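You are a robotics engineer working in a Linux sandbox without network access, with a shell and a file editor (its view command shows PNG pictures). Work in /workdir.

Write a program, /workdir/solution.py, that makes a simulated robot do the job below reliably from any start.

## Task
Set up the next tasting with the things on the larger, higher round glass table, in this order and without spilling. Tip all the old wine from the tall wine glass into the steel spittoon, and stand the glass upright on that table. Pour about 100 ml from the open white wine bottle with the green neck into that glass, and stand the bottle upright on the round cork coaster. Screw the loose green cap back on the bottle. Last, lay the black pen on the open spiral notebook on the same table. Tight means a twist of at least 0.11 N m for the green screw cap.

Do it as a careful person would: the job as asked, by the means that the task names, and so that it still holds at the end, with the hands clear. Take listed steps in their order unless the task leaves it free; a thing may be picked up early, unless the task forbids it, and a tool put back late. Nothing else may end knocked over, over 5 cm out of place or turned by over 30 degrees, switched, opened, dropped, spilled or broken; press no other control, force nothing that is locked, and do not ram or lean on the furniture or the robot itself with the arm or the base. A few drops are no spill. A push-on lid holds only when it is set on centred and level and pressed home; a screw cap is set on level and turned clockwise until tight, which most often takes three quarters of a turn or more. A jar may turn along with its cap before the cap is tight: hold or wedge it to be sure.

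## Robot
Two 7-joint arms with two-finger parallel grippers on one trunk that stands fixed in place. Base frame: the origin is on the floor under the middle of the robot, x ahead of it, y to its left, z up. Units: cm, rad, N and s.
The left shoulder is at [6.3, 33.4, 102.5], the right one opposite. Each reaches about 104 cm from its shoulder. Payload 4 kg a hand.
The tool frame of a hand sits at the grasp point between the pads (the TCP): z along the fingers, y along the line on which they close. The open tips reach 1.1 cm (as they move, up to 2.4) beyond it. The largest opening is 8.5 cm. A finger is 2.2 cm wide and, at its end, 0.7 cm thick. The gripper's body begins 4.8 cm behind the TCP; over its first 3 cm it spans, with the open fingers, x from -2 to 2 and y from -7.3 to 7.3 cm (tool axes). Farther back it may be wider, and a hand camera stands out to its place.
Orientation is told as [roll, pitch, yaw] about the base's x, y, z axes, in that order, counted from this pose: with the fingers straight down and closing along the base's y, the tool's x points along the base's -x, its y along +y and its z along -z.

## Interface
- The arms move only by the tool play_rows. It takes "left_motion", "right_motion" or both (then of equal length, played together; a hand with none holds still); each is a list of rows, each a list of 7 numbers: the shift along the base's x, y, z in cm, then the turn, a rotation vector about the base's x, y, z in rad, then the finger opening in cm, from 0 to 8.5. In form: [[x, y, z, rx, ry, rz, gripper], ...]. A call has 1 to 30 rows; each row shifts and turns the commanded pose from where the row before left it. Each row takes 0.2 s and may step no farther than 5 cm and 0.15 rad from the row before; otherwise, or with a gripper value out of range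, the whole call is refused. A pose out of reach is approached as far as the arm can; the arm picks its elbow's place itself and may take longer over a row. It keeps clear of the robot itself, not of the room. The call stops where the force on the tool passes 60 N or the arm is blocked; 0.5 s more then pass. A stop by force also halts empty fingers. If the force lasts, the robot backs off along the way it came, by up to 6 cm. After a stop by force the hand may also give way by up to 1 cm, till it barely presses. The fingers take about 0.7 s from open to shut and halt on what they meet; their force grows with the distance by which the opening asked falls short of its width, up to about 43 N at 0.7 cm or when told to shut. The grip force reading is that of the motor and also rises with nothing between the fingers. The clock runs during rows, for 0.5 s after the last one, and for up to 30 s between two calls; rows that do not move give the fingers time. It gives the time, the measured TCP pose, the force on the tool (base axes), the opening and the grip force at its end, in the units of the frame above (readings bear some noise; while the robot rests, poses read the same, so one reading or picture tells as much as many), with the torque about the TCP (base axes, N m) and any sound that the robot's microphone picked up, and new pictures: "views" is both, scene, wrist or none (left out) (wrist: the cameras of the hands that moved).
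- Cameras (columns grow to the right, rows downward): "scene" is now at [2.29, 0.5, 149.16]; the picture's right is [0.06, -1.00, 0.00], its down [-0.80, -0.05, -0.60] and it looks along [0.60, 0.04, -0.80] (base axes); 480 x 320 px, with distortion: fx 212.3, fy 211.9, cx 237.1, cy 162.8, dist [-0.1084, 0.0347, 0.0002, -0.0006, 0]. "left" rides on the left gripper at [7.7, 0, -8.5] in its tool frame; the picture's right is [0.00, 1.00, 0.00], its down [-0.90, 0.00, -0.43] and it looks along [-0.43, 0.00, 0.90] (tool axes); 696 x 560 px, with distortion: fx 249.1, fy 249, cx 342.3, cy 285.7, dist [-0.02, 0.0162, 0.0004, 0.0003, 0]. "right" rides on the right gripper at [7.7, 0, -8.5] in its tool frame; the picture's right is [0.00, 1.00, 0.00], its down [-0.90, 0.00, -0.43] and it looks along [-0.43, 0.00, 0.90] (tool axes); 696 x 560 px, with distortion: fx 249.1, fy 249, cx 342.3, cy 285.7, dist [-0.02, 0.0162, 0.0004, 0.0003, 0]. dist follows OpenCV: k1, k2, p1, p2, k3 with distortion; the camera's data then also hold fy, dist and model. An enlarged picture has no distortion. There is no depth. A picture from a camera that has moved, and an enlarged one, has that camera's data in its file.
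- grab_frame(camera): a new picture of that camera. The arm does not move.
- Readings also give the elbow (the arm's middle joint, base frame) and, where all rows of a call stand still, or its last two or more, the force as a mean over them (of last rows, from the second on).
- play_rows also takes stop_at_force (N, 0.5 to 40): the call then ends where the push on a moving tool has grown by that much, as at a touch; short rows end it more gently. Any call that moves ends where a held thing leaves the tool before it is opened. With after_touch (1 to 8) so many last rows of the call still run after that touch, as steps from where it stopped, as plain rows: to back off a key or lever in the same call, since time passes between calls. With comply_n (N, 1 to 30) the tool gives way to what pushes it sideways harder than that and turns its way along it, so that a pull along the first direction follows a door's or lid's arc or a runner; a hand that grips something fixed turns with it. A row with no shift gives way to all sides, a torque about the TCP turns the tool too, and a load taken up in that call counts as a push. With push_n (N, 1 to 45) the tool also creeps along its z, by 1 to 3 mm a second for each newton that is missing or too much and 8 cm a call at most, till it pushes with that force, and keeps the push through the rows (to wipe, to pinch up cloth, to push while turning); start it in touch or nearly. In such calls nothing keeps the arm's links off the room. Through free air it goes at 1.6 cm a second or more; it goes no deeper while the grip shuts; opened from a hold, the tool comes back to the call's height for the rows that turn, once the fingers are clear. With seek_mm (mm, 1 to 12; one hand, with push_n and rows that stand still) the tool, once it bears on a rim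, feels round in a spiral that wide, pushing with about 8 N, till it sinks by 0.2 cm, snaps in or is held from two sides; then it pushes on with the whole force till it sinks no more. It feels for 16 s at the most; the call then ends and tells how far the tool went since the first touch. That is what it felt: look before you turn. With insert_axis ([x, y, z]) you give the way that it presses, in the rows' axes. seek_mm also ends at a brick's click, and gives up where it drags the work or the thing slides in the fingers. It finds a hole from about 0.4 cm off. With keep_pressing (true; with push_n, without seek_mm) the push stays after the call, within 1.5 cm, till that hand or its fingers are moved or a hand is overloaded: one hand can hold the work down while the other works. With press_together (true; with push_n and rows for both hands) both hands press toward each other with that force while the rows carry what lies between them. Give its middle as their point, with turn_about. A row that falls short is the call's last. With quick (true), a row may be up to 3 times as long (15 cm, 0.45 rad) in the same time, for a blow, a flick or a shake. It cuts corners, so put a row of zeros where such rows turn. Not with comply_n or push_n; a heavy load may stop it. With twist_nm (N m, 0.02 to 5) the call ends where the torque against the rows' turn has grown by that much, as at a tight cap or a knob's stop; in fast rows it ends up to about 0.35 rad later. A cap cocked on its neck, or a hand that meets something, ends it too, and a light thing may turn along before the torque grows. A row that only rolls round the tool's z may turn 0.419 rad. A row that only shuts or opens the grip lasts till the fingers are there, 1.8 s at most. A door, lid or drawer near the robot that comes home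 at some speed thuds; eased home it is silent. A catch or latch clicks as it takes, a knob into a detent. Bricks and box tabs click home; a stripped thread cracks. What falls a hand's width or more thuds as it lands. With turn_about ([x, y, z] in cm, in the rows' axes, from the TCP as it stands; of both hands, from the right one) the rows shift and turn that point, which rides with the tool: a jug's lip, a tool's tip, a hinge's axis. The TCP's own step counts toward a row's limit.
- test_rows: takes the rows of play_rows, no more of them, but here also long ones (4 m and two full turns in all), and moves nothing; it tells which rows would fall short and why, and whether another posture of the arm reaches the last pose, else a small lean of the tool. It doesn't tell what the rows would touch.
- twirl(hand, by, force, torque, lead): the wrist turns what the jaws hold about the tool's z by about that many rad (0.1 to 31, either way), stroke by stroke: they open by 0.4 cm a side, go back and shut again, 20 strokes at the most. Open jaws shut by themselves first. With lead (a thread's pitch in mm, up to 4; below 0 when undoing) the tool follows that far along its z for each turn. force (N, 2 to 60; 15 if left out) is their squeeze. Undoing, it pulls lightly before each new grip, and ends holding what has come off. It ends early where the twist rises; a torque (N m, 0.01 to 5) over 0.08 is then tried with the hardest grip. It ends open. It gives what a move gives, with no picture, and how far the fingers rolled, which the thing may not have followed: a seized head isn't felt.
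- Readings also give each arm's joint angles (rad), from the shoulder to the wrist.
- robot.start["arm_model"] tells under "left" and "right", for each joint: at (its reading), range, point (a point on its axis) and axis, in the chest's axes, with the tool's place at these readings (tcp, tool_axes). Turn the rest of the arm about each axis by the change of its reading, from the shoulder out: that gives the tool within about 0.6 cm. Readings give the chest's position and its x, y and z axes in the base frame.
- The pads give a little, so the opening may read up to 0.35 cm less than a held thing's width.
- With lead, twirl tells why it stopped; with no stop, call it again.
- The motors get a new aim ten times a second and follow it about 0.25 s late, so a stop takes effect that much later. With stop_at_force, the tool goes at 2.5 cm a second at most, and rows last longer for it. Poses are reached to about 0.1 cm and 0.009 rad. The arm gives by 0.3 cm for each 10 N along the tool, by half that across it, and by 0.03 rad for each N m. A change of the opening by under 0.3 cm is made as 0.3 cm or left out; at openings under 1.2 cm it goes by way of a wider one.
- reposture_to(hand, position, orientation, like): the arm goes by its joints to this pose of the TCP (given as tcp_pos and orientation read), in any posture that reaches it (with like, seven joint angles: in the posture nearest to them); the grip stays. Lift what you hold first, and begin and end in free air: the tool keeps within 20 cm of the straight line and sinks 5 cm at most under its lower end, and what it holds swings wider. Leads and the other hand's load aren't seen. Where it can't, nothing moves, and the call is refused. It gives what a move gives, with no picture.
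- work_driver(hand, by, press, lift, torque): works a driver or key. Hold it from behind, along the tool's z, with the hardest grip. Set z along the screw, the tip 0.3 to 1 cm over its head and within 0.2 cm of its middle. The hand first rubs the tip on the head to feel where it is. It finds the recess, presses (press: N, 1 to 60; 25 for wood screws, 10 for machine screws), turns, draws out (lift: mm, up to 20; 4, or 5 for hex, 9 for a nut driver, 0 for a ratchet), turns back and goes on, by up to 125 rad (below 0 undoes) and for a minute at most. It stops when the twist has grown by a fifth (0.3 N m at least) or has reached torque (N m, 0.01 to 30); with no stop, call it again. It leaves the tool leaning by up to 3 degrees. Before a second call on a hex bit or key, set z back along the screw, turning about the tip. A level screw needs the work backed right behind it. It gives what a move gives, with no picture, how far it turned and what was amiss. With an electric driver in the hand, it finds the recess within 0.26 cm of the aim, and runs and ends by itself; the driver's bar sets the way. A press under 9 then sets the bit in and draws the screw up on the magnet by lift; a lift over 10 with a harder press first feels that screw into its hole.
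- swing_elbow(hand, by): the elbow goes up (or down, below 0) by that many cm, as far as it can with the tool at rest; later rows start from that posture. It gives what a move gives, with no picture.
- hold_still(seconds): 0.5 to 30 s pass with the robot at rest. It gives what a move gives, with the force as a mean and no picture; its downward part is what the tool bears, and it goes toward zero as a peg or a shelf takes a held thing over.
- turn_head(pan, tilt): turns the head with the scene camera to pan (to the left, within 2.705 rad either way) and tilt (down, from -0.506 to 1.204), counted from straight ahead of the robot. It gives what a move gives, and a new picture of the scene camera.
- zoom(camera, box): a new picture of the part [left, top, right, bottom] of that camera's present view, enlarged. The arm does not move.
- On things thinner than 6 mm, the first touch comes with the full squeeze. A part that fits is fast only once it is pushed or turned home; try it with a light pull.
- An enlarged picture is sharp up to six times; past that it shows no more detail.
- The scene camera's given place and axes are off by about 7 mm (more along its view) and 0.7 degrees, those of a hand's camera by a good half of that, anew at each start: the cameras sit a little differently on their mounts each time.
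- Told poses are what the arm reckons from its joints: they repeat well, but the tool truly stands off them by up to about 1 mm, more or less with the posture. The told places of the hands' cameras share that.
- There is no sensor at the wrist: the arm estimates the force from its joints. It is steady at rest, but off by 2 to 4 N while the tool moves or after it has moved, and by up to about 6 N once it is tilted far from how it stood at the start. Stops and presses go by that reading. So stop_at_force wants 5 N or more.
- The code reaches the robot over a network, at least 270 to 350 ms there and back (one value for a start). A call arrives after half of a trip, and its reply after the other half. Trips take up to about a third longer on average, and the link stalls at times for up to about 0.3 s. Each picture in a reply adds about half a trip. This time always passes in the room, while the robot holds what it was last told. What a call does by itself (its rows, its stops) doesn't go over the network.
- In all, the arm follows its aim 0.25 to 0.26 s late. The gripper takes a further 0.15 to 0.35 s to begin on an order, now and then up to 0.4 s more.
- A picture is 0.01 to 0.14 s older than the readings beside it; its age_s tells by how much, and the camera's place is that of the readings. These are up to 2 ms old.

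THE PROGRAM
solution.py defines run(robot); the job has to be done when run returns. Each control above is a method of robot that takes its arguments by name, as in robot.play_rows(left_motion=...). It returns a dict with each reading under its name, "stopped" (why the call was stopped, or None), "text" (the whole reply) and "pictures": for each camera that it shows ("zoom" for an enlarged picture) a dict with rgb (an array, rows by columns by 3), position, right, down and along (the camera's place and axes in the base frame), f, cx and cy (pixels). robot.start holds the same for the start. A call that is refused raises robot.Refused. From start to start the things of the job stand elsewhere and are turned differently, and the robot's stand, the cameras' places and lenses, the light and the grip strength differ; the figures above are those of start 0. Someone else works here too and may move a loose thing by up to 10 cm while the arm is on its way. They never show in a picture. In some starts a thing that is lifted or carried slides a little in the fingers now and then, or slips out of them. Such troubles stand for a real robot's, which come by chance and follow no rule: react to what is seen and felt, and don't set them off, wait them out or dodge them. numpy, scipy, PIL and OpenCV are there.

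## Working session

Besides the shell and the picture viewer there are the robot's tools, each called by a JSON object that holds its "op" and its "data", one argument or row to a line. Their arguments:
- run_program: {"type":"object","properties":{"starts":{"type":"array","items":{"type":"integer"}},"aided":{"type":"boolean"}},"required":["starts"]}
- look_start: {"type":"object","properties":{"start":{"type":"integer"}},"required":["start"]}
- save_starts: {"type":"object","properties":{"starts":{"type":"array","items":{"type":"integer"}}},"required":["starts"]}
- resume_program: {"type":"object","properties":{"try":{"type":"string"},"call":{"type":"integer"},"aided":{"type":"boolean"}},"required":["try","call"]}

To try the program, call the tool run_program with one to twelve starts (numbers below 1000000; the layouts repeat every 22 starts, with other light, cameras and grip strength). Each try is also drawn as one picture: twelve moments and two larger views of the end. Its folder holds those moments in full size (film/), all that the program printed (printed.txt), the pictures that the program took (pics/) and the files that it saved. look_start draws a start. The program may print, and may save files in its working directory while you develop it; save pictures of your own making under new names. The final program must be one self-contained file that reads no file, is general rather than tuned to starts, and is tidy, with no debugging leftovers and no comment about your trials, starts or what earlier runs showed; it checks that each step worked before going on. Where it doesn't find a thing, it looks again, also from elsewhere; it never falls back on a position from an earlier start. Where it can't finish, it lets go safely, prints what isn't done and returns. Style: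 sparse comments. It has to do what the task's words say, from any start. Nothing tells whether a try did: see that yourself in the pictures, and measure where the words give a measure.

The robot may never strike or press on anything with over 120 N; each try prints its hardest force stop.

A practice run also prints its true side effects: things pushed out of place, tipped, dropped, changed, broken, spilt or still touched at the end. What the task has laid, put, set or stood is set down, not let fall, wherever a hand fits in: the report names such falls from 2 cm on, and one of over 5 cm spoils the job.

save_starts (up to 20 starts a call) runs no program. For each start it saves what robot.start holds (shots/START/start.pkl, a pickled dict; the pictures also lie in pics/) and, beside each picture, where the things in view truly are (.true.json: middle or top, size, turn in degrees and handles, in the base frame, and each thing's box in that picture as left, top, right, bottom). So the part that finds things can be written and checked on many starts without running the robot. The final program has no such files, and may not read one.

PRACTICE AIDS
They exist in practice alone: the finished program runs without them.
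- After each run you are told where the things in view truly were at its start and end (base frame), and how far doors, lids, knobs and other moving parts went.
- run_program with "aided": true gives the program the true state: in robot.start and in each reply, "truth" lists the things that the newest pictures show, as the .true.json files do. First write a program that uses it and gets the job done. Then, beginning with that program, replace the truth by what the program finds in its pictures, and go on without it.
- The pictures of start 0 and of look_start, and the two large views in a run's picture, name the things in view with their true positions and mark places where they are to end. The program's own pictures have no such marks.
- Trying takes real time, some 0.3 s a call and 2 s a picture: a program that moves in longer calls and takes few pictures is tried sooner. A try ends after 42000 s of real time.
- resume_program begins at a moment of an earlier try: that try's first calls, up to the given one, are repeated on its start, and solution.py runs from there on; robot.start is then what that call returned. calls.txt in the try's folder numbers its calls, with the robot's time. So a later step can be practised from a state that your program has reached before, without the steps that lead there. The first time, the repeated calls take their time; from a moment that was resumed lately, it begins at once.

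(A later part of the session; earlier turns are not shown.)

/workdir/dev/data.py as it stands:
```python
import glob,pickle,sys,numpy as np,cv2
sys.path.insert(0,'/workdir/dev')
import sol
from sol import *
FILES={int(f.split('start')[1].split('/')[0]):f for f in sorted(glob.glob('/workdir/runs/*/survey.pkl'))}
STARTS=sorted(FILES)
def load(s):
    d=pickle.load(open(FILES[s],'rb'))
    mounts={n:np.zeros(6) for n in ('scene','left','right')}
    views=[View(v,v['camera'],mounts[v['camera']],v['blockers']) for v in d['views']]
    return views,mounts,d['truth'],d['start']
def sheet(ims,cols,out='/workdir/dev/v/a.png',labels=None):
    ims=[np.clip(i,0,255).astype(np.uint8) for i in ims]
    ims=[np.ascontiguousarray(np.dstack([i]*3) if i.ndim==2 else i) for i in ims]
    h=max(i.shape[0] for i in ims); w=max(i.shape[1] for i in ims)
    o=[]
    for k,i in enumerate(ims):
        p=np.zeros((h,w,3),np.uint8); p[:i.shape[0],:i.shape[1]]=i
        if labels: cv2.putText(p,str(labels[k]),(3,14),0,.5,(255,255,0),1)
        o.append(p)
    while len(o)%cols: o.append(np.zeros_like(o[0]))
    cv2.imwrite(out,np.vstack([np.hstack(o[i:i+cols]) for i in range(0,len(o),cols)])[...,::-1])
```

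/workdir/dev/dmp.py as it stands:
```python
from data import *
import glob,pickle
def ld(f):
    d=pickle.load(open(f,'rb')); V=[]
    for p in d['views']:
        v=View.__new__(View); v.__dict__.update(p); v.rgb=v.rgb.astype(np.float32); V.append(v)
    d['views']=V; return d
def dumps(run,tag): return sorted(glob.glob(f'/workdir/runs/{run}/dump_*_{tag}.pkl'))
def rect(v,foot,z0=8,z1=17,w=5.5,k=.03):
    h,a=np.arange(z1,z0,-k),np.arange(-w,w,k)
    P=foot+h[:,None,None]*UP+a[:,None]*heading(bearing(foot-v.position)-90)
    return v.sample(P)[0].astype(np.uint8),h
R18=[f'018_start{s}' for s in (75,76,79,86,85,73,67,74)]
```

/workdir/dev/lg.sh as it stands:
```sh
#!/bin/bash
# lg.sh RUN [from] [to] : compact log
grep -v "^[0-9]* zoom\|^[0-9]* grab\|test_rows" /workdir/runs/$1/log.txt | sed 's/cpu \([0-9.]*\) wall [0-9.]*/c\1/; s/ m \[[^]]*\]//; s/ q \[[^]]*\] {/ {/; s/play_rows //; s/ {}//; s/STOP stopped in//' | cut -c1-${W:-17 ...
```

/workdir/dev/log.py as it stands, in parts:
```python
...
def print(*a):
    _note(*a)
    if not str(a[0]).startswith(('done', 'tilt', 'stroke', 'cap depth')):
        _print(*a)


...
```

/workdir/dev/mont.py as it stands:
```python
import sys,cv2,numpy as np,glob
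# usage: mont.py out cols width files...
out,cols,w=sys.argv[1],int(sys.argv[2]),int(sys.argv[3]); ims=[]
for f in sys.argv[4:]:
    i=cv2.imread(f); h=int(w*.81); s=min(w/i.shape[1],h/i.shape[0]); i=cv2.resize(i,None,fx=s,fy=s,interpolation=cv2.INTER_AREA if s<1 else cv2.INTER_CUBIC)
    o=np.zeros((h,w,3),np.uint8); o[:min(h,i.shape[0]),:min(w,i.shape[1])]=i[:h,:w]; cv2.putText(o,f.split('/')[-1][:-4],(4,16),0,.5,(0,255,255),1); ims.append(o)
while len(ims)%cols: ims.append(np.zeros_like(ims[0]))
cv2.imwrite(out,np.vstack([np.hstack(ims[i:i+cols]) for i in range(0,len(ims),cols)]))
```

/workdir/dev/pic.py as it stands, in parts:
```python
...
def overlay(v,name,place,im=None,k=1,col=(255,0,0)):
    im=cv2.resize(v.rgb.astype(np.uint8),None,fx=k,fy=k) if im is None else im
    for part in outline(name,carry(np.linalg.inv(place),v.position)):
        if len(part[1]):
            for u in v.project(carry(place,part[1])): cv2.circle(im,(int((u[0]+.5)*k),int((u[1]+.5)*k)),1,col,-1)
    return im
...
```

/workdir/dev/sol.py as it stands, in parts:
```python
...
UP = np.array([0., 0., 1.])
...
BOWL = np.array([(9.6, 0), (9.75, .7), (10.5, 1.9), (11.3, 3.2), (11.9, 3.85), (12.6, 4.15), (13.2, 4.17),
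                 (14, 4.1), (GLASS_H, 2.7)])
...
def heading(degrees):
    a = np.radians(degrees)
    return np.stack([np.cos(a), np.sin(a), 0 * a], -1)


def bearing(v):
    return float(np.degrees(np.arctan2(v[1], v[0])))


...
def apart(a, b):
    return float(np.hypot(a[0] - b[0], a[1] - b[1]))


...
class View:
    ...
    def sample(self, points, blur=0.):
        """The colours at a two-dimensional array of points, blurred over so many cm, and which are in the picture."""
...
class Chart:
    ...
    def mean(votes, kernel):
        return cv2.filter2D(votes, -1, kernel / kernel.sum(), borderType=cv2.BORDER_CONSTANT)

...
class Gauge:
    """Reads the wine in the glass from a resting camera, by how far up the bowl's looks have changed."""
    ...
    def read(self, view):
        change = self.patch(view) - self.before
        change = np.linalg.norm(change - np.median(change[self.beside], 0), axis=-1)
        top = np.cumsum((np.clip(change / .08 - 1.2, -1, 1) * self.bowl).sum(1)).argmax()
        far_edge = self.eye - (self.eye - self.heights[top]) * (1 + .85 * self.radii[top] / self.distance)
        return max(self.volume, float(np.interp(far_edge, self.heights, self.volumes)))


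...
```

View /workdir/dev/v/a.png

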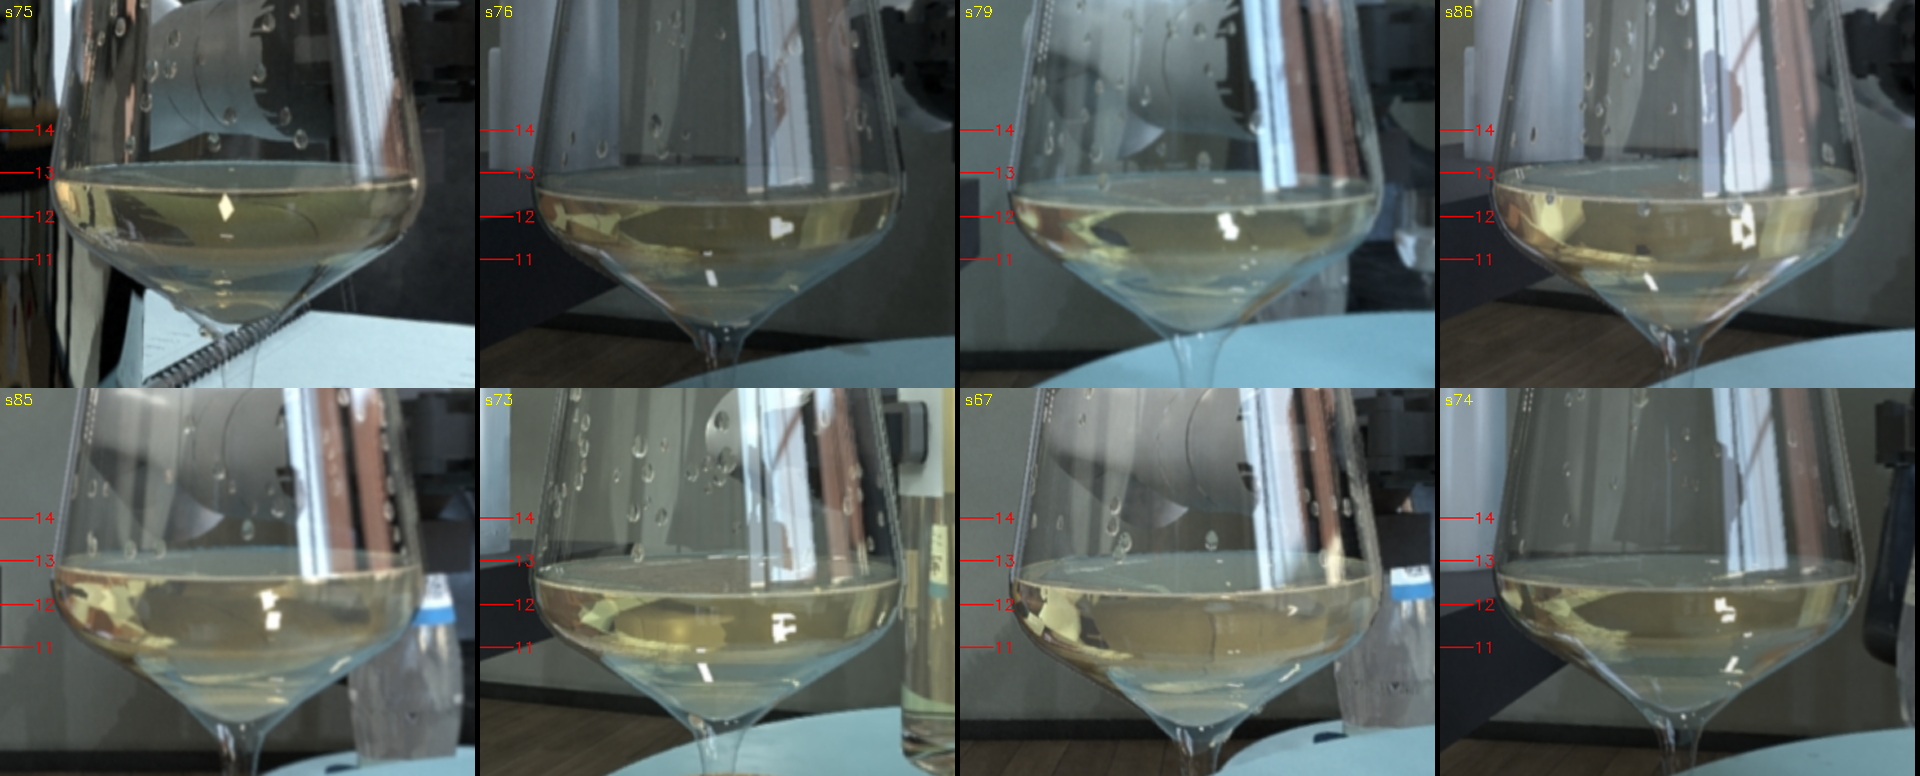

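```bash
cd /workdir/dev; cat > g8.py <<'E'
from dmp import *
H=np.arange(BOWL[0,0],15,.02); RR=np.interp(H,*BOWL.T); VOL=np.cumsum(np.pi*RR**2*.02)
def arcs(v,foot,side=0,span=65):
    a=bearing(v.position-foot)+side+np.arange(-span,span+1,2.)
    P=foot+H[:,None,None]*UP+RR[:,None,None]*heading(a)[None]
    return np.log(v.sample(P)[0]+25)
def ridge(c,k=5):
    l=c[...,:2].mean(-1); r=np.zeros_like(l)
    r[k:-k]=np.minimum(l[k:-k]-l[:-2*k],l[k:-k]-l[2*k:])
    return np.clip(r,-.1,.1).mean(1)
if __name__=='__main__':
  for r in R18:
    d=ld(dumps(r,'side')[-1]); v=d['views'][0]; foot=d['places']['glass'][:3,3]
    c=arcs(v,foot); s=ridge(c); s[H<10.5]=0; i=s.argmax(); s2=np.where(abs(H-H[i])>.2,s,0)
    y=(c[...,:2].mean(-1)-c[...,2]); ys=np.zeros(len(H)); ys[10:-10]=np.clip(y[:-20]-y[20:],-.2,.2).mean(1); j=np.where(H>11,ys,0).argmax()
    print(r,f'ridge {H[i]:.2f} {VOL[i]:.0f}ml s {s[i]:.3f} next {s2.max():.3f} | yellow step {H[j]:.2f} {ys[j]:.3f}')
E
python3 g8.py; cat > g9.py <<'E'
from dmp import *
import sys,os
os.system('rm -f v/q*.png')
for r in sys.argv[1:]:
  F=dumps(f'018_start{r}','side')[-12:]
  for i,f in enumerate(F):
    d=ld(f); v=d['views'][0]; foot=d['places']['glass'][:3,3]
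    im,h=rect(v,foot,8.8,15.5,5,.033); im=im.copy(); cv2.putText(im,f"{d['t']:.1f}",(230,15),0,.5,(255,255,0))
    cv2.imwrite(f'v/q{r}_{i:02d}.png',im[...,::-1])
E
python3 g9.py 86 74; python3 mont.py v/a.png 6 320 v/q86*.png v/q74*.png
```

```text
018_start75 ridge 12.98 101ml s 0.069 next 0.001 | yellow step 13.10 0.156
018_start76 ridge 12.80 91ml s 0.094 next 0.000 | yellow step 12.78 0.167
018_start79 ridge 12.64 82ml s 0.072 next 0.000 | yellow step 12.68 0.115
018_start86 ridge 12.92 98ml s 0.065 next 0.000 | yellow step 13.02 0.132
018_start85 ridge 13.02 103ml s 0.089 next 0.000 | yellow step 13.08 0.133
018_start73 ridge 12.76 89ml s 0.097 next 0.005 | yellow step 12.86 0.138
018_start67 ridge 12.82 92ml s 0.038 next 0.000 | yellow step 12.94 0.120
018_start74 ridge 12.84 93ml s 0.080 next 0.001 | yellow step 12.96 0.156
```

View /workdir/dev/v/a.png

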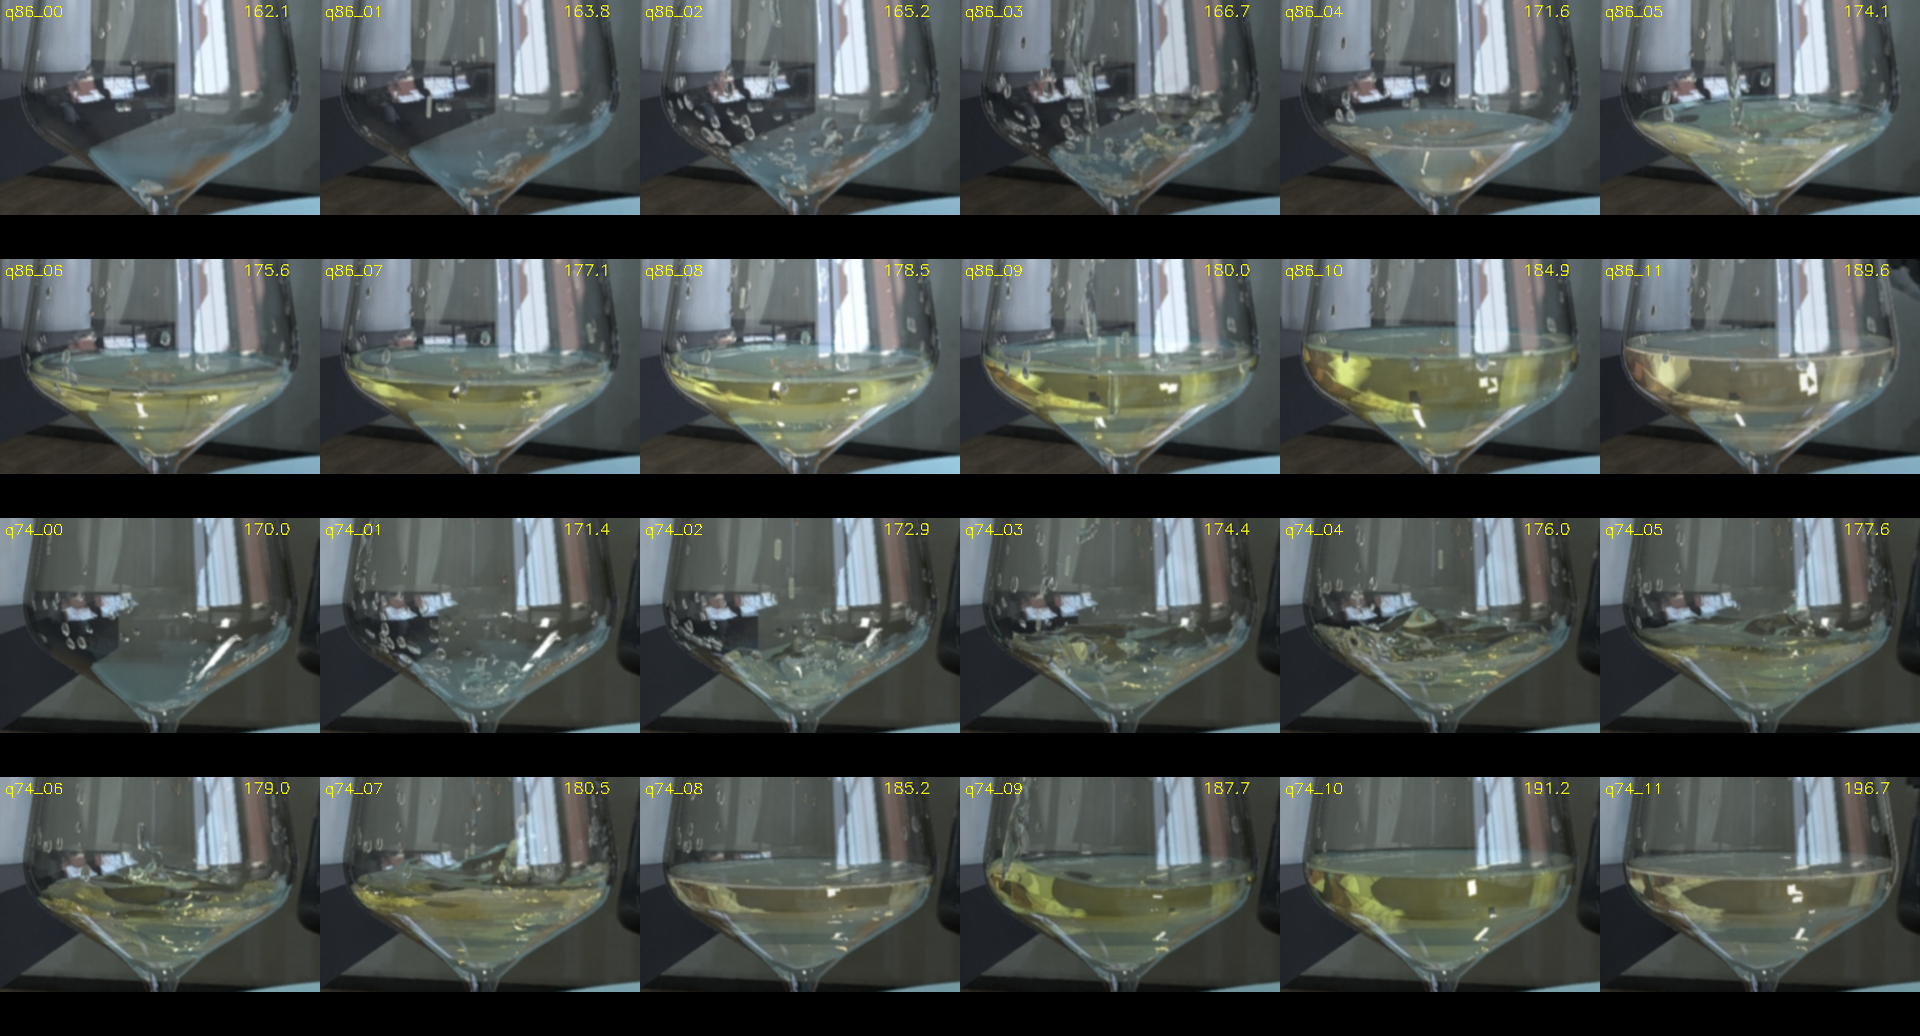

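```bash
cd /workdir/dev; cat > g10.py <<'E'
from g8 import *
def ystep(v,foot):
    c=arcs(v,foot); y=(c[...,:2].mean(-1)-c[...,2]); ys=np.zeros(len(H)); k=12
    ys[k:-k]=np.clip(y[:-2*k]-y[2*k:],-.2,.2).mean(1); j=np.where(H>11,ys,0).argmax()
    s=ridge(c); s[H<10.5]=0; i=s.argmax()
    return np.interp(H[j]-.07,H,VOL),ys[j],VOL[i],s[i]
for r in R18:
    out=[];g=None
    for f in dumps(r,'side'):
        d=ld(f); v=d['views'][0]; foot=d['places']['glass'][:3,3]
        if g is None: g=Gauge(v,foot,0.)
        vol=g.read(v)
        if vol<1.5: g=Gauge(v,foot,0.)
        a,b,c,e=ystep(v,foot)
        if vol>=1.5 or not out or b>.04: out.append(f'{d["t"]:.0f}s {vol:.0f}/{a:.0f}({b*100:.0f})/{c:.0f}({e*100:.0f})')
    print(r[-2:],'  '.join(out))
E
python3 g10.py
```

```text
75 184s 0/190(2)/0(0)  250s 11/133(1)/0(0)  253s 34/12(5)/0(0)  255s 34/12(7)/0(0)  257s 42/16(7)/0(0)  259s 23/20(5)/0(0)  261s 42/60(5)/0(0)  262s 56/49(9)/0(0)  264s 68/83(14)/65(1)  266s 78/79(17)/49(0)  268s 85/74(16)/0(0)  270s 103/101(17)/0(0)  273s 108/108(16)/101(6)  278s 205/107(16)/101(7)
76 155s 0/113(1)/0(0)  175s 39/112(2)/0(0)  176s 37/46(5)/0(0)  178s 60/56(12)/0(0)  179s 76/72(18)/0(0)  184s 94/87(17)/91(9)  189s 96/87(17)/91(9)
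79 160s 0/67(4)/92(0)  165s 0/67(4)/92(0)  166s 0/67(4)/92(0)  168s 0/68(4)/0(0)  169s 0/68(4)/91(0)  171s 0/67(4)/0(0)  172s 0/68(4)/0(0)  174s 0/68(4)/0(0)  175s 14/67(4)/0(0)  177s 17/12(8)/0(0)  178s 21/43(7)/0(0)  180s 45/62(13)/0(0)  181s 62/51(14)/0(0)  182s 67/57(18)/27(0)  184s 92/74(14)/18(0)  188s 89/85(12)/82(7)  192s 205/80(12)/82(7)
86 150s 0/14(3)/0(0)  167s 38/112(2)/0(0)  172s 36/59(5)/31(2)  174s 49/42(9)/0(0)  176s 64/46(18)/0(0)  177s 69/51(18)/65(0)  178s 74/57(19)/69(3)  180s 84/73(18)/80(1)  185s 107/89(18)/103(4)  190s 97/91(14)/98(7)
85 179s 0/69(1)/0(0)  193s 3/69(1)/0(0)  195s 9/70(1)/0(0)  197s 30/26(1)/0(0)  198s 28/43(5)/0(0)  200s 33/52(8)/0(0)  202s 42/50(15)/0(0)  204s 79/60(19)/55(3)  208s 86/85(16)/81(8)  210s 104/99(16)/97(3)  215s 109/110(15)/104(8)  220s 205/107(13)/103(9)
73 153s 0/74(2)/0(0)  168s 15/60(3)/0(0)  170s 26/64(6)/0(0)  171s 46/56(8)/24(0)  173s 52/58(11)/0(0)  174s 52/54(19)/0(0)  176s 66/63(18)/0(0)  177s 91/75(14)/0(0)  181s 93/93(15)/89(9)  185s 91/93(14)/89(10)
67 146s 0/50(1)/0(0)  162s 11/49(2)/0(0)  164s 14/40(4)/0(0)  165s 26/46(12)/11(0)  167s 46/54(15)/0(0)  168s 48/37(11)/0(0)  170s 74/57(15)/61(0)  174s 79/77(13)/75(4)  176s 94/82(11)/0(0)  180s 99/95(17)/98(1)  184s 96/97(12)/92(4)
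74 154s 0/35(5)/0(0)  155s 0/35(5)/0(0)  158s 0/35(5)/0(0)  159s 0/34(5)/0(0)  161s 0/36(5)/0(0)  162s 0/35(5)/0(0)  164s 0/35(5)/0(0)  165s 0/35(5)/0(0)  167s 0/35(5)/0(0)  168s 0/35(5)/0(0)  170s 0/36(5)/0(0)  171s 9/33(3)/0(0)  173s 21/37(5)/0(0)  174s 35/41(6)/50(0)  176s 60/79(7)/0(0)  178s 47/51(12)/62(1)  179s 64/86(9)/0(0)  180s 79/70(16)/0(0)  185s 79/83(17)/80(7)  188s 92/86(17)/0(0)  191s 102/101(18)/98(4)  197s 92/98(16)/93(8)
```

```bash
cd /workdir/dev; cat > g11.py <<'E'
from g8 import *
import os
os.system('rm -f v/q*.png')
for r in R18:
    out=[]
    for k,f in enumerate(dumps(r,'glass')[:3]):
        d=ld(f); foot=d['places']['glass'][:3,3]
        for v in d['views']:
            if v.camera=='right':
                c=arcs(v,foot,span=55); s=ridge(c); s[H<10.5]=0; i=s.argmax()
                y=(c[...,:2].mean(-1)-c[...,2]); ys=np.zeros(len(H)); K=12
                ys[K:-K]=np.clip(y[:-2*K]-y[2*K:],-.2,.2).mean(1); j=np.where(H>11,ys,0).argmax()
                out.append(f'{apart(v.position,foot):.0f}cm ridge {VOL[i]:.0f}({s[i]*100:.1f}) y {VOL[j]:.0f}({ys[j]*100:.0f})')
                if r[-2:] in('75','76','74','79'): cv2.imwrite(f'v/q{r[-2:]}_{k}.png',overlay(v,'glass',d['places']['glass'])[...,::-1]) if 0 else cv2.imwrite(f'v/q{r[-2:]}_{k}.png',v.rgb.astype(np.uint8)[...,::-1])
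    print(r[-2:],' | '.join(out))
E
python3 g11.py; python3 mont.py v/a.png 6 320 v/q*.png; W=200 ./lg.sh 018_start79 | grep -n "^#" | sed -n 1,22p | cut -c1-170
```

```text
75 17cm ridge 67(6.4) y 75(15) | 8cm ridge 0(0.0) y 148(4) | 17cm ridge 0(0.0) y 125(1)
76 18cm ridge 71(5.6) y 74(19) | 8cm ridge 0(0.0) y 157(1) | 18cm ridge 0(0.0) y 27(4)
79 17cm ridge 68(3.2) y 74(18) | 8cm ridge 0(0.0) y 174(2) | 17cm ridge 0(0.0) y 78(6)
86 15cm ridge 74(4.2) y 65(12) | 6cm ridge 0(0.0) y 122(1) | 15cm ridge 0(0.0) y 25(6)
85 18cm ridge 65(6.8) y 69(17) | 9cm ridge 0(0.0) y 174(3) | 18cm ridge 0(0.0) y 51(2)
73 17cm ridge 67(5.9) y 67(19) | 8cm ridge 54(0.1) y 74(3) | 17cm ridge 0(0.0) y 193(2)
67 17cm ridge 66(2.4) y 62(17) | 8cm ridge 0(0.0) y 151(3) | 17cm ridge 0(0.0) y 189(3)
74 16cm ridge 70(5.3) y 146(9) | 7cm ridge 0(0.0) y 14(1) | 16cm ridge 0(0.0) y 147(2)
5:# done survey 19.0
6:# done clear_coaster 19.0
7:# watch lost set() err {'glass': [-0.04, -0.14], 'spittoon': [0.04, -0.05], 'bottle': [-0.18, -0.02], 'coaster': [-0.07, -0.06], 'pen': [0.12, -0.01]}
15:# begin right the glass 4
16:# inspect glass moved [-0.04, 0.19, 0.0] support [0.42, 175.0] err [-0.08, 0.05]
20:# watch {'spittoon': [1.0, -7.6], 'notebook': [-0.2, -0.7]} lost set() err {'spittoon': [-0.49, -0.17], 'bottle': [-0.18, -0.02], 'coaster': [-0.07, -0.06], 'pen': [0.
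23:# begin right the spittoon 33
24:# inspect spittoon moved [0.01, 0.23, -0.02] support [0.72, 214.0] err [-0.57, -0.04]
30:# done empty_glass 100.4
31:# watch lost set() err {'spittoon': [-0.57, -0.04], 'bottle': [-0.18, -0.02], 'coaster': [-0.07, -0.06], 'pen': [0.12, -0.01], 'cap': [-0.13, -0.0]}
32:# held err [0.01, 0.0]
33:# in_hand glass True [[0.0, 0.0, 0.0], [0.0, 0.0, 0.0]]
35:# begin right a place for the glass 13
39:# inspect glass moved [-0.4, -0.01, 0.0] support [0.38, 280.0] err [-0.39, 0.04]
40:# done stand_glass 118.6
41:# watch lost set() err {'glass': [-0.39, 0.04], 'spittoon': [-0.57, -0.04], 'bottle': [-0.18, -0.02], 'coaster': [-0.07, -0.06], 'pen': [0.12, -0.01], 'cap': [-0.13, -
43:# begin left the bottle 2
44:# inspect bottle moved [0.06, 0.01, 0.0] support [0.7, 96.0] err [-0.12, -0.0]
48:# watch {'spittoon': [0.8, -0.1]} lost set() err {'glass': [-0.39, 0.04], 'spittoon': [0.07, -0.12], 'coaster': [-0.07, -0.06], 'pen': [0.12, -0.01], 'cap': [10.27, -3
50:# begin right a view of the glass 11
52:# begin left the glass 60
54:# inspect glass moved [0.45, -0.13, 0.0] support [0.44, 214.0] err [0.06, -0.09]
```

View /workdir/dev/v/a.png

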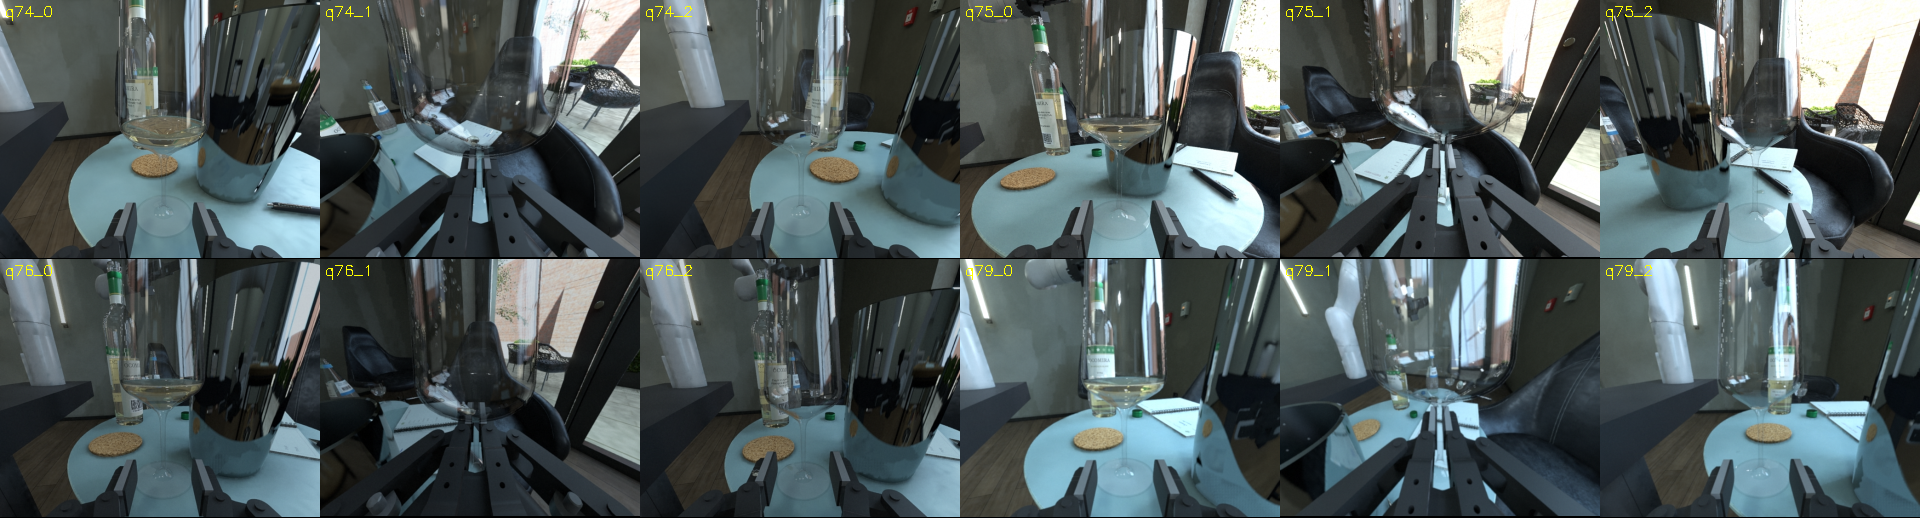

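```bash
cd /workdir; grep -h "^# watch" runs/018*/log.txt runs/017*/log.txt | sed 's/ err.*//' | sort | uniq -c | sort -rn | head -20; for n in glass bottle spittoon; do echo $n; grep -h "^# inspect $n" runs/018*/log.txt | sed 's/.*support \[\([0-9.]*\), \([0-9]*\).*err \(.*\)/\1 \3/' | sort | tr '\n' ';' | cut -c1-700; echo; done; grep -h "^# begin" runs/018*/log.txt | sort | awk '{k=$3" "$4" "$5" "$6; sub(/ [0-9]+ *$/,"",k); a[k]=a[k]" "$NF} END{for(k in a) print k":"a[k]}'; grep -c "stop_at_force': 6" runs/018*/log.txt; grep "stop_at_force': 6" runs/018*/log.txt | grep -c STOP
```

```text
     82 # watch {} lost set()
      1 # watch {} lost {'pen'}
      1 # watch {'spittoon': [1.9, -5.8]} lost set()
      1 # watch {'spittoon': [1.0, -7.6], 'notebook': [-0.2, -0.7]} lost set()
      1 # watch {'spittoon': [0.8, -0.1]} lost set()
      1 # watch {'spittoon': [0.7, -0.2]} lost set()
      1 # watch {'spittoon': [-0.3, 0.4]} lost set()
      1 # watch {'spittoon': [-0.1, -0.4]} lost set()
      1 # watch {'pen': [0.6, -0.1]} lost set()
      1 # watch {'pen': [0.0, -1.4]} lost set()
      1 # watch {'pen': [-0.7, 1.0]} lost set()
      1 # watch {'pen': [-0.6, 0.0]} lost set()
      1 # watch {'notebook': [0.3, 0.5]} lost set()
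      1 # watch {'glass': [1.1, -2.6], 'coaster': [-0.1, -3.5], 'bottle': [-1.4, 4.7]} lost set()
      1 # watch {'glass': [0.3, -0.8], 'coaster': [-0.5, -3.6]} lost set()
      1 # watch {'coaster': [-0.4, -3.5]} lost set()
      1 # watch {'coaster': [-0.2, -0.4]} lost set()
glass
0.38 [-0.39, 0.04];0.4 [-0.11, -0.03];0.42 [-0.08, 0.05];0.43 [0.06, 0.05];0.43 [0.16, -0.2];0.44 [0.06, -0.09];0.46 [-0.03, 0.06];0.46 [0.05, -0.14];0.46 [0.07, 0.06];0.46 [0.13, -0.12];0.46 [0.13, 0.03];0.47 [0.12, 0.01];0.5 [-0.15, 0.03];0.53 [0.03, 0.02];0.56 [0.09, -0.15];0.57 [-0.01, 0.07];0.58 [-0.17, 0.02];0.59 [-0.07, -0.0];0.59 [0.06, 0.03];0.6 [0.01, -0.16];0.63 [0.01, -0.1];0.65 [-0.03, 0.06];0.65 [0.08, -0.09];0.71 [-0.02, -0.09];0.73 [-0.01, -0.1];

bottle
0.59 [-0.07, 0.09];0.59 [-0.2, -0.01];0.6 [-0.16, 0.03];0.66 [0.1, 0.01];0.68 [0.03, -0.09];0.69 [-0.14, -0.02];0.7 [-0.12, -0.0];0.71 [0.09, -0.05];0.74 [0.08, -0.17];0.74 [0.15, 0.01];0.76 [-0.11, -0.08];0.77 [0.08, -0.03];0.78 [0.12, 0.14];0.78 [0.22, 0.03];0.82 [0.16, 0.16];0.83 [0.18, -0.14];

spittoon
0.7 [-0.06, 0.03];0.71 [0.04, -0.15];0.72 [-0.57, -0.04];0.72 [0.11, 0.04];0.73 [0.19, -0.11];0.75 [-0.1, -0.18];0.76 [-0.38, 0.1];0.76 [0.22, 0.12];0.77 [-0.1, -0.12];0.79 [-0.2, -0.08];

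right the spittoon: 33 33 33 33 33 34 43 47 9
right a view of: 11 11 11 11 11 11 11 11 20
left the glass: 58 58 58 58 60 65 65 68 77
right the glass: 0 0 0 0 0 0 4 4
right a place for: 0 11 13 14 3 47 57 98 12
left the bottle: 0 0 0 0 1 17 18 2
left a place for: 0 1 1 1 2 3 36 8
runs/018_start67/log.txt:2
runs/018_start73/log.txt:2
runs/018_start74/log.txt:2
runs/018_start75/log.txt:6
runs/018_start76/log.txt:2
runs/018_start79/log.txt:2
runs/018_start85/log.txt:2
runs/018_start86/log.txt:2
1
```

View /workdir/runs/018_start79/film.png

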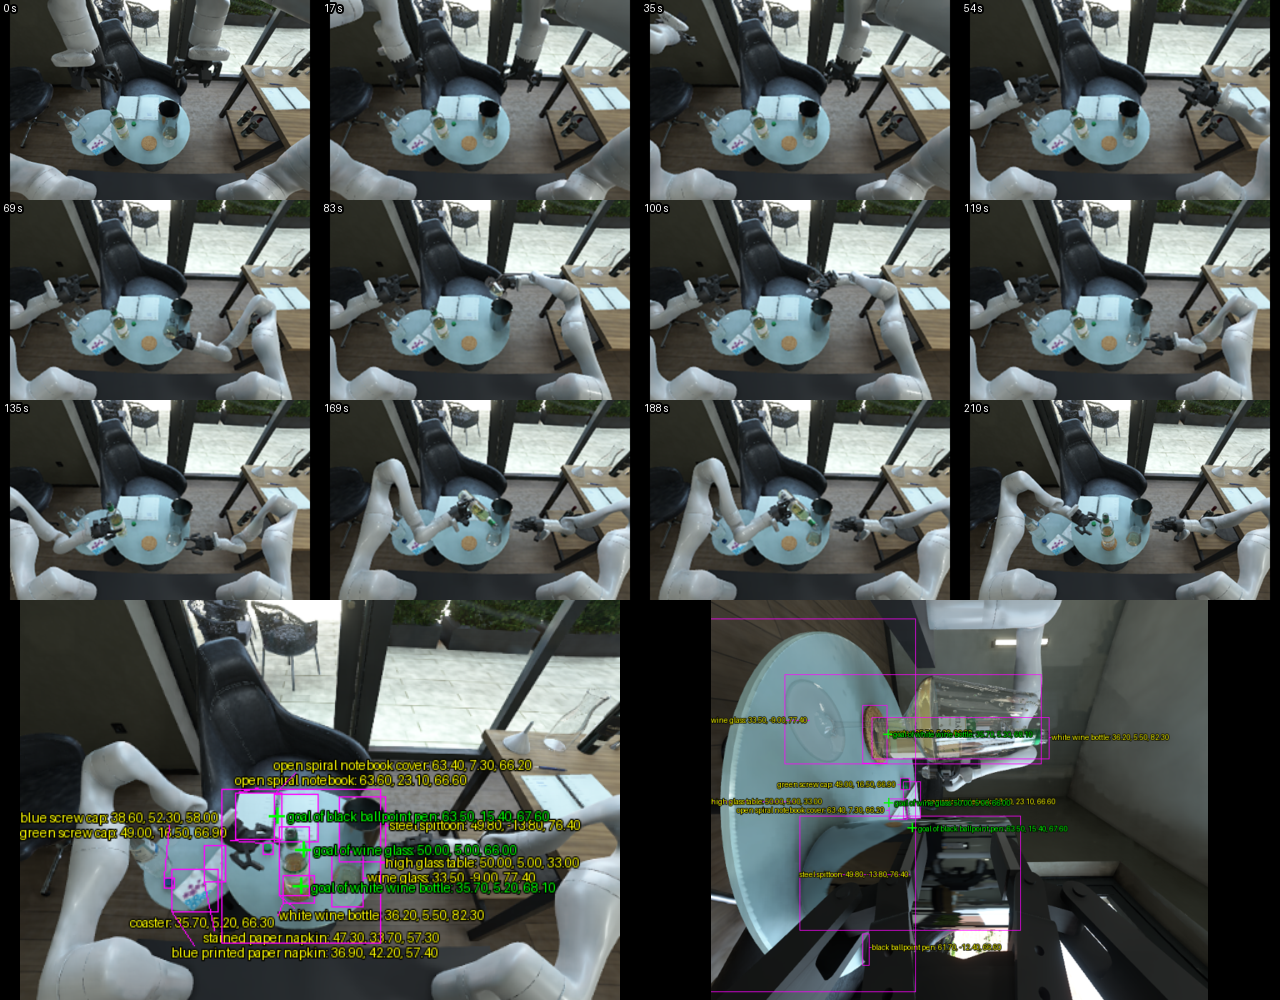

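```bash
cd /workdir; grep -l "spittoon': \[1.9, -5.8" runs/01[78]*/log.txt; f=$(grep -l "spittoon': \[1.9, -5.8" runs/01[78]*/log.txt); grep -n -B14 -A3 "spittoon': \[1.9, -5.8" $f | grep -v zoom | cut -c1-190; W=200 dev/lg.sh 018_start75 | awk '/done pour/{p=1} p' | cut -c1-200
```

```text
runs/017_start63/log.txt
56-45 test_rows cpu 1.0 wall 2.1 t 76.0  {}
57-46 play_rows cpu 0.0 wall 7.5 t 82.7 left rows 16 p [53.27,-7.11,80.97] o [0.35,1.56,2.51] f [-0.6,-0.6,-9.0] m [0.17,0.36,0.07] g 7.18 q [-0.1,1.56,-0.66,2.03,0.79,-1.28,0.74] {}
58-# begin left a place for the bottle 27
60-48 play_rows cpu 0.0 wall 6.4 t 86.6 left rows 19 p [53.26,-7.07,78.57] o [0.26,1.56,2.42] f [-2.1,-0.2,-6.5] m [0.18,0.13,0.22] g 7.18 q [-0.09,1.62,-0.64,1.98,0.83,-1.29,0.73] {'stop_at
61-49 play_rows cpu 0.0 wall 3.2 t 88.1 left rows 1 p [53.27,-7.07,78.59] o [0.23,1.56,2.39] f [-2.6,1.0,-0.1] m [0.09,0.18,0.17] g 8.51 q [-0.09,1.62,-0.64,1.98,0.83,-1.29,0.73] {}
62-50 play_rows cpu 0.0 wall 2.2 t 90.1 left rows 6 p [48.27,0.39,78.61] o [0.25,1.56,2.41] f [0.3,-0.9,-0.5] m [0.15,0.01,-0.02] g 8.51 q [-0.24,1.64,-0.51,2.17,0.99,-1.4,0.82] {}
65-# inspect bottle moved [0.0, -0.04, 0.0] support [0.77, 84.0] err [-0.15, 0.1]
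66-# done stand_bottle 90.1
68-54 grab_frame cpu 0.0 wall 1.4 t 90.1  {'camera': 'left'}
69-55 grab_frame cpu 0.0 wall 1.3 t 90.1  {'camera': 'right'}
70:# watch {'spittoon': [1.9, -5.8]} lost set() err {'glass': [-0.04, 0.05], 'spittoon': [-0.2, 0.17], 'bottle': [-0.15, 0.1], 'coaster': [-0.09, 0.11], 'pen': [-0.54, 0.63], 'cap': [-0.0, 0
71-56 play_rows cpu 0.4 wall 4.7 t 96.6 left rows 14 p [47.09,31.26,106.37] o [-1.36,1.27,0.88] f [-0.2,-0.4,-0.7] m [0.2,0.02,-0.04] g 5.22 q [-1.04,0.58,-0.31,2.29,1.73,-1.38,-0.02] {}
72-57 reposture_to cpu 0.0 wall 5.9 t 101.4 left rows 0 p [67.86,57.82,121.59] o [-1.12,0.68,2.23] f [-1.5,-0.2,-2.2] m [0.37,-0.37,0.17] g 5.22 q [-0.43,0.2,-0.03,1.74,0.82,-0.04,0.03] {'ha
73-58 reposture_to cpu 0.0 wall 7.6 t 106.8 left rows 0 p [49.8,32.86,109.24] o [0.0,-0.0,-3.14] f [0.4,1.0,-1.5] m [-0.2,0.07,-0.07] g 5.22 q [-0.02,0.3,-0.02,1.35,0.01,1.49,-0.01] {'hand':
# done pour 278.5
# watch lost set() err {'glass': [-0.02, -0.09], 'spittoon': [-0.1, -0.12], 'coaster': [0.08, -0.05], 'pen': [0.06, 0.03], 'cap': [0.03, -0.06]}
164 c0.0 t 288.0 left rows 30 p [65.82,-14.67,90.71] o [-1.66,1.57,-0.08] f [-2.1,-1.2,-9.8] g 7.13 {'stop_at_force': 6}  row 6 (left hand): the force on the tool changed by as much as was asked; the 
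165 c0.0 t 312.1 left rows 30 p [32.29,3.51,93.43] o [1.56,1.57,2.57] f [-2.4,-1.6,-9.3] g 7.13 {'stop_at_force': 6}
166 c0.0 t 317.9 left rows 6 p [31.08,7.01,82.12] o [1.51,1.57,2.52] f [-0.5,-1.7,-9.3] g 7.13 {'stop_at_force': 6}
# begin left a place for the bottle 1
168 c0.0 t 322.1 left rows 20 p [31.1,7.03,78.76] o [2.28,1.57,-3.0] f [-2.3,-0.4,-6.1] g 7.13 {'stop_at_force': 7}  row 14 (left hand): the force on the tool changed by as much as was asked; the comm
169 c0.0 t 324.5 left rows 1 p [31.0,6.99,78.66] o [2.31,1.57,-2.97] f [-0.9,-0.5,0.0] g 8.53
170 c0.0 t 326.6 left rows 6 p [35.83,14.63,78.64] o [2.08,1.57,3.09] f [-0.1,-2.6,-2.3] g 8.53
# inspect bottle moved [0.06, 0.13, 0.0] support [0.71, 93.0] err [0.09, -0.05]
# done stand_bottle 326.6
# The tasting is set up, with about 108 ml in the glass.
```

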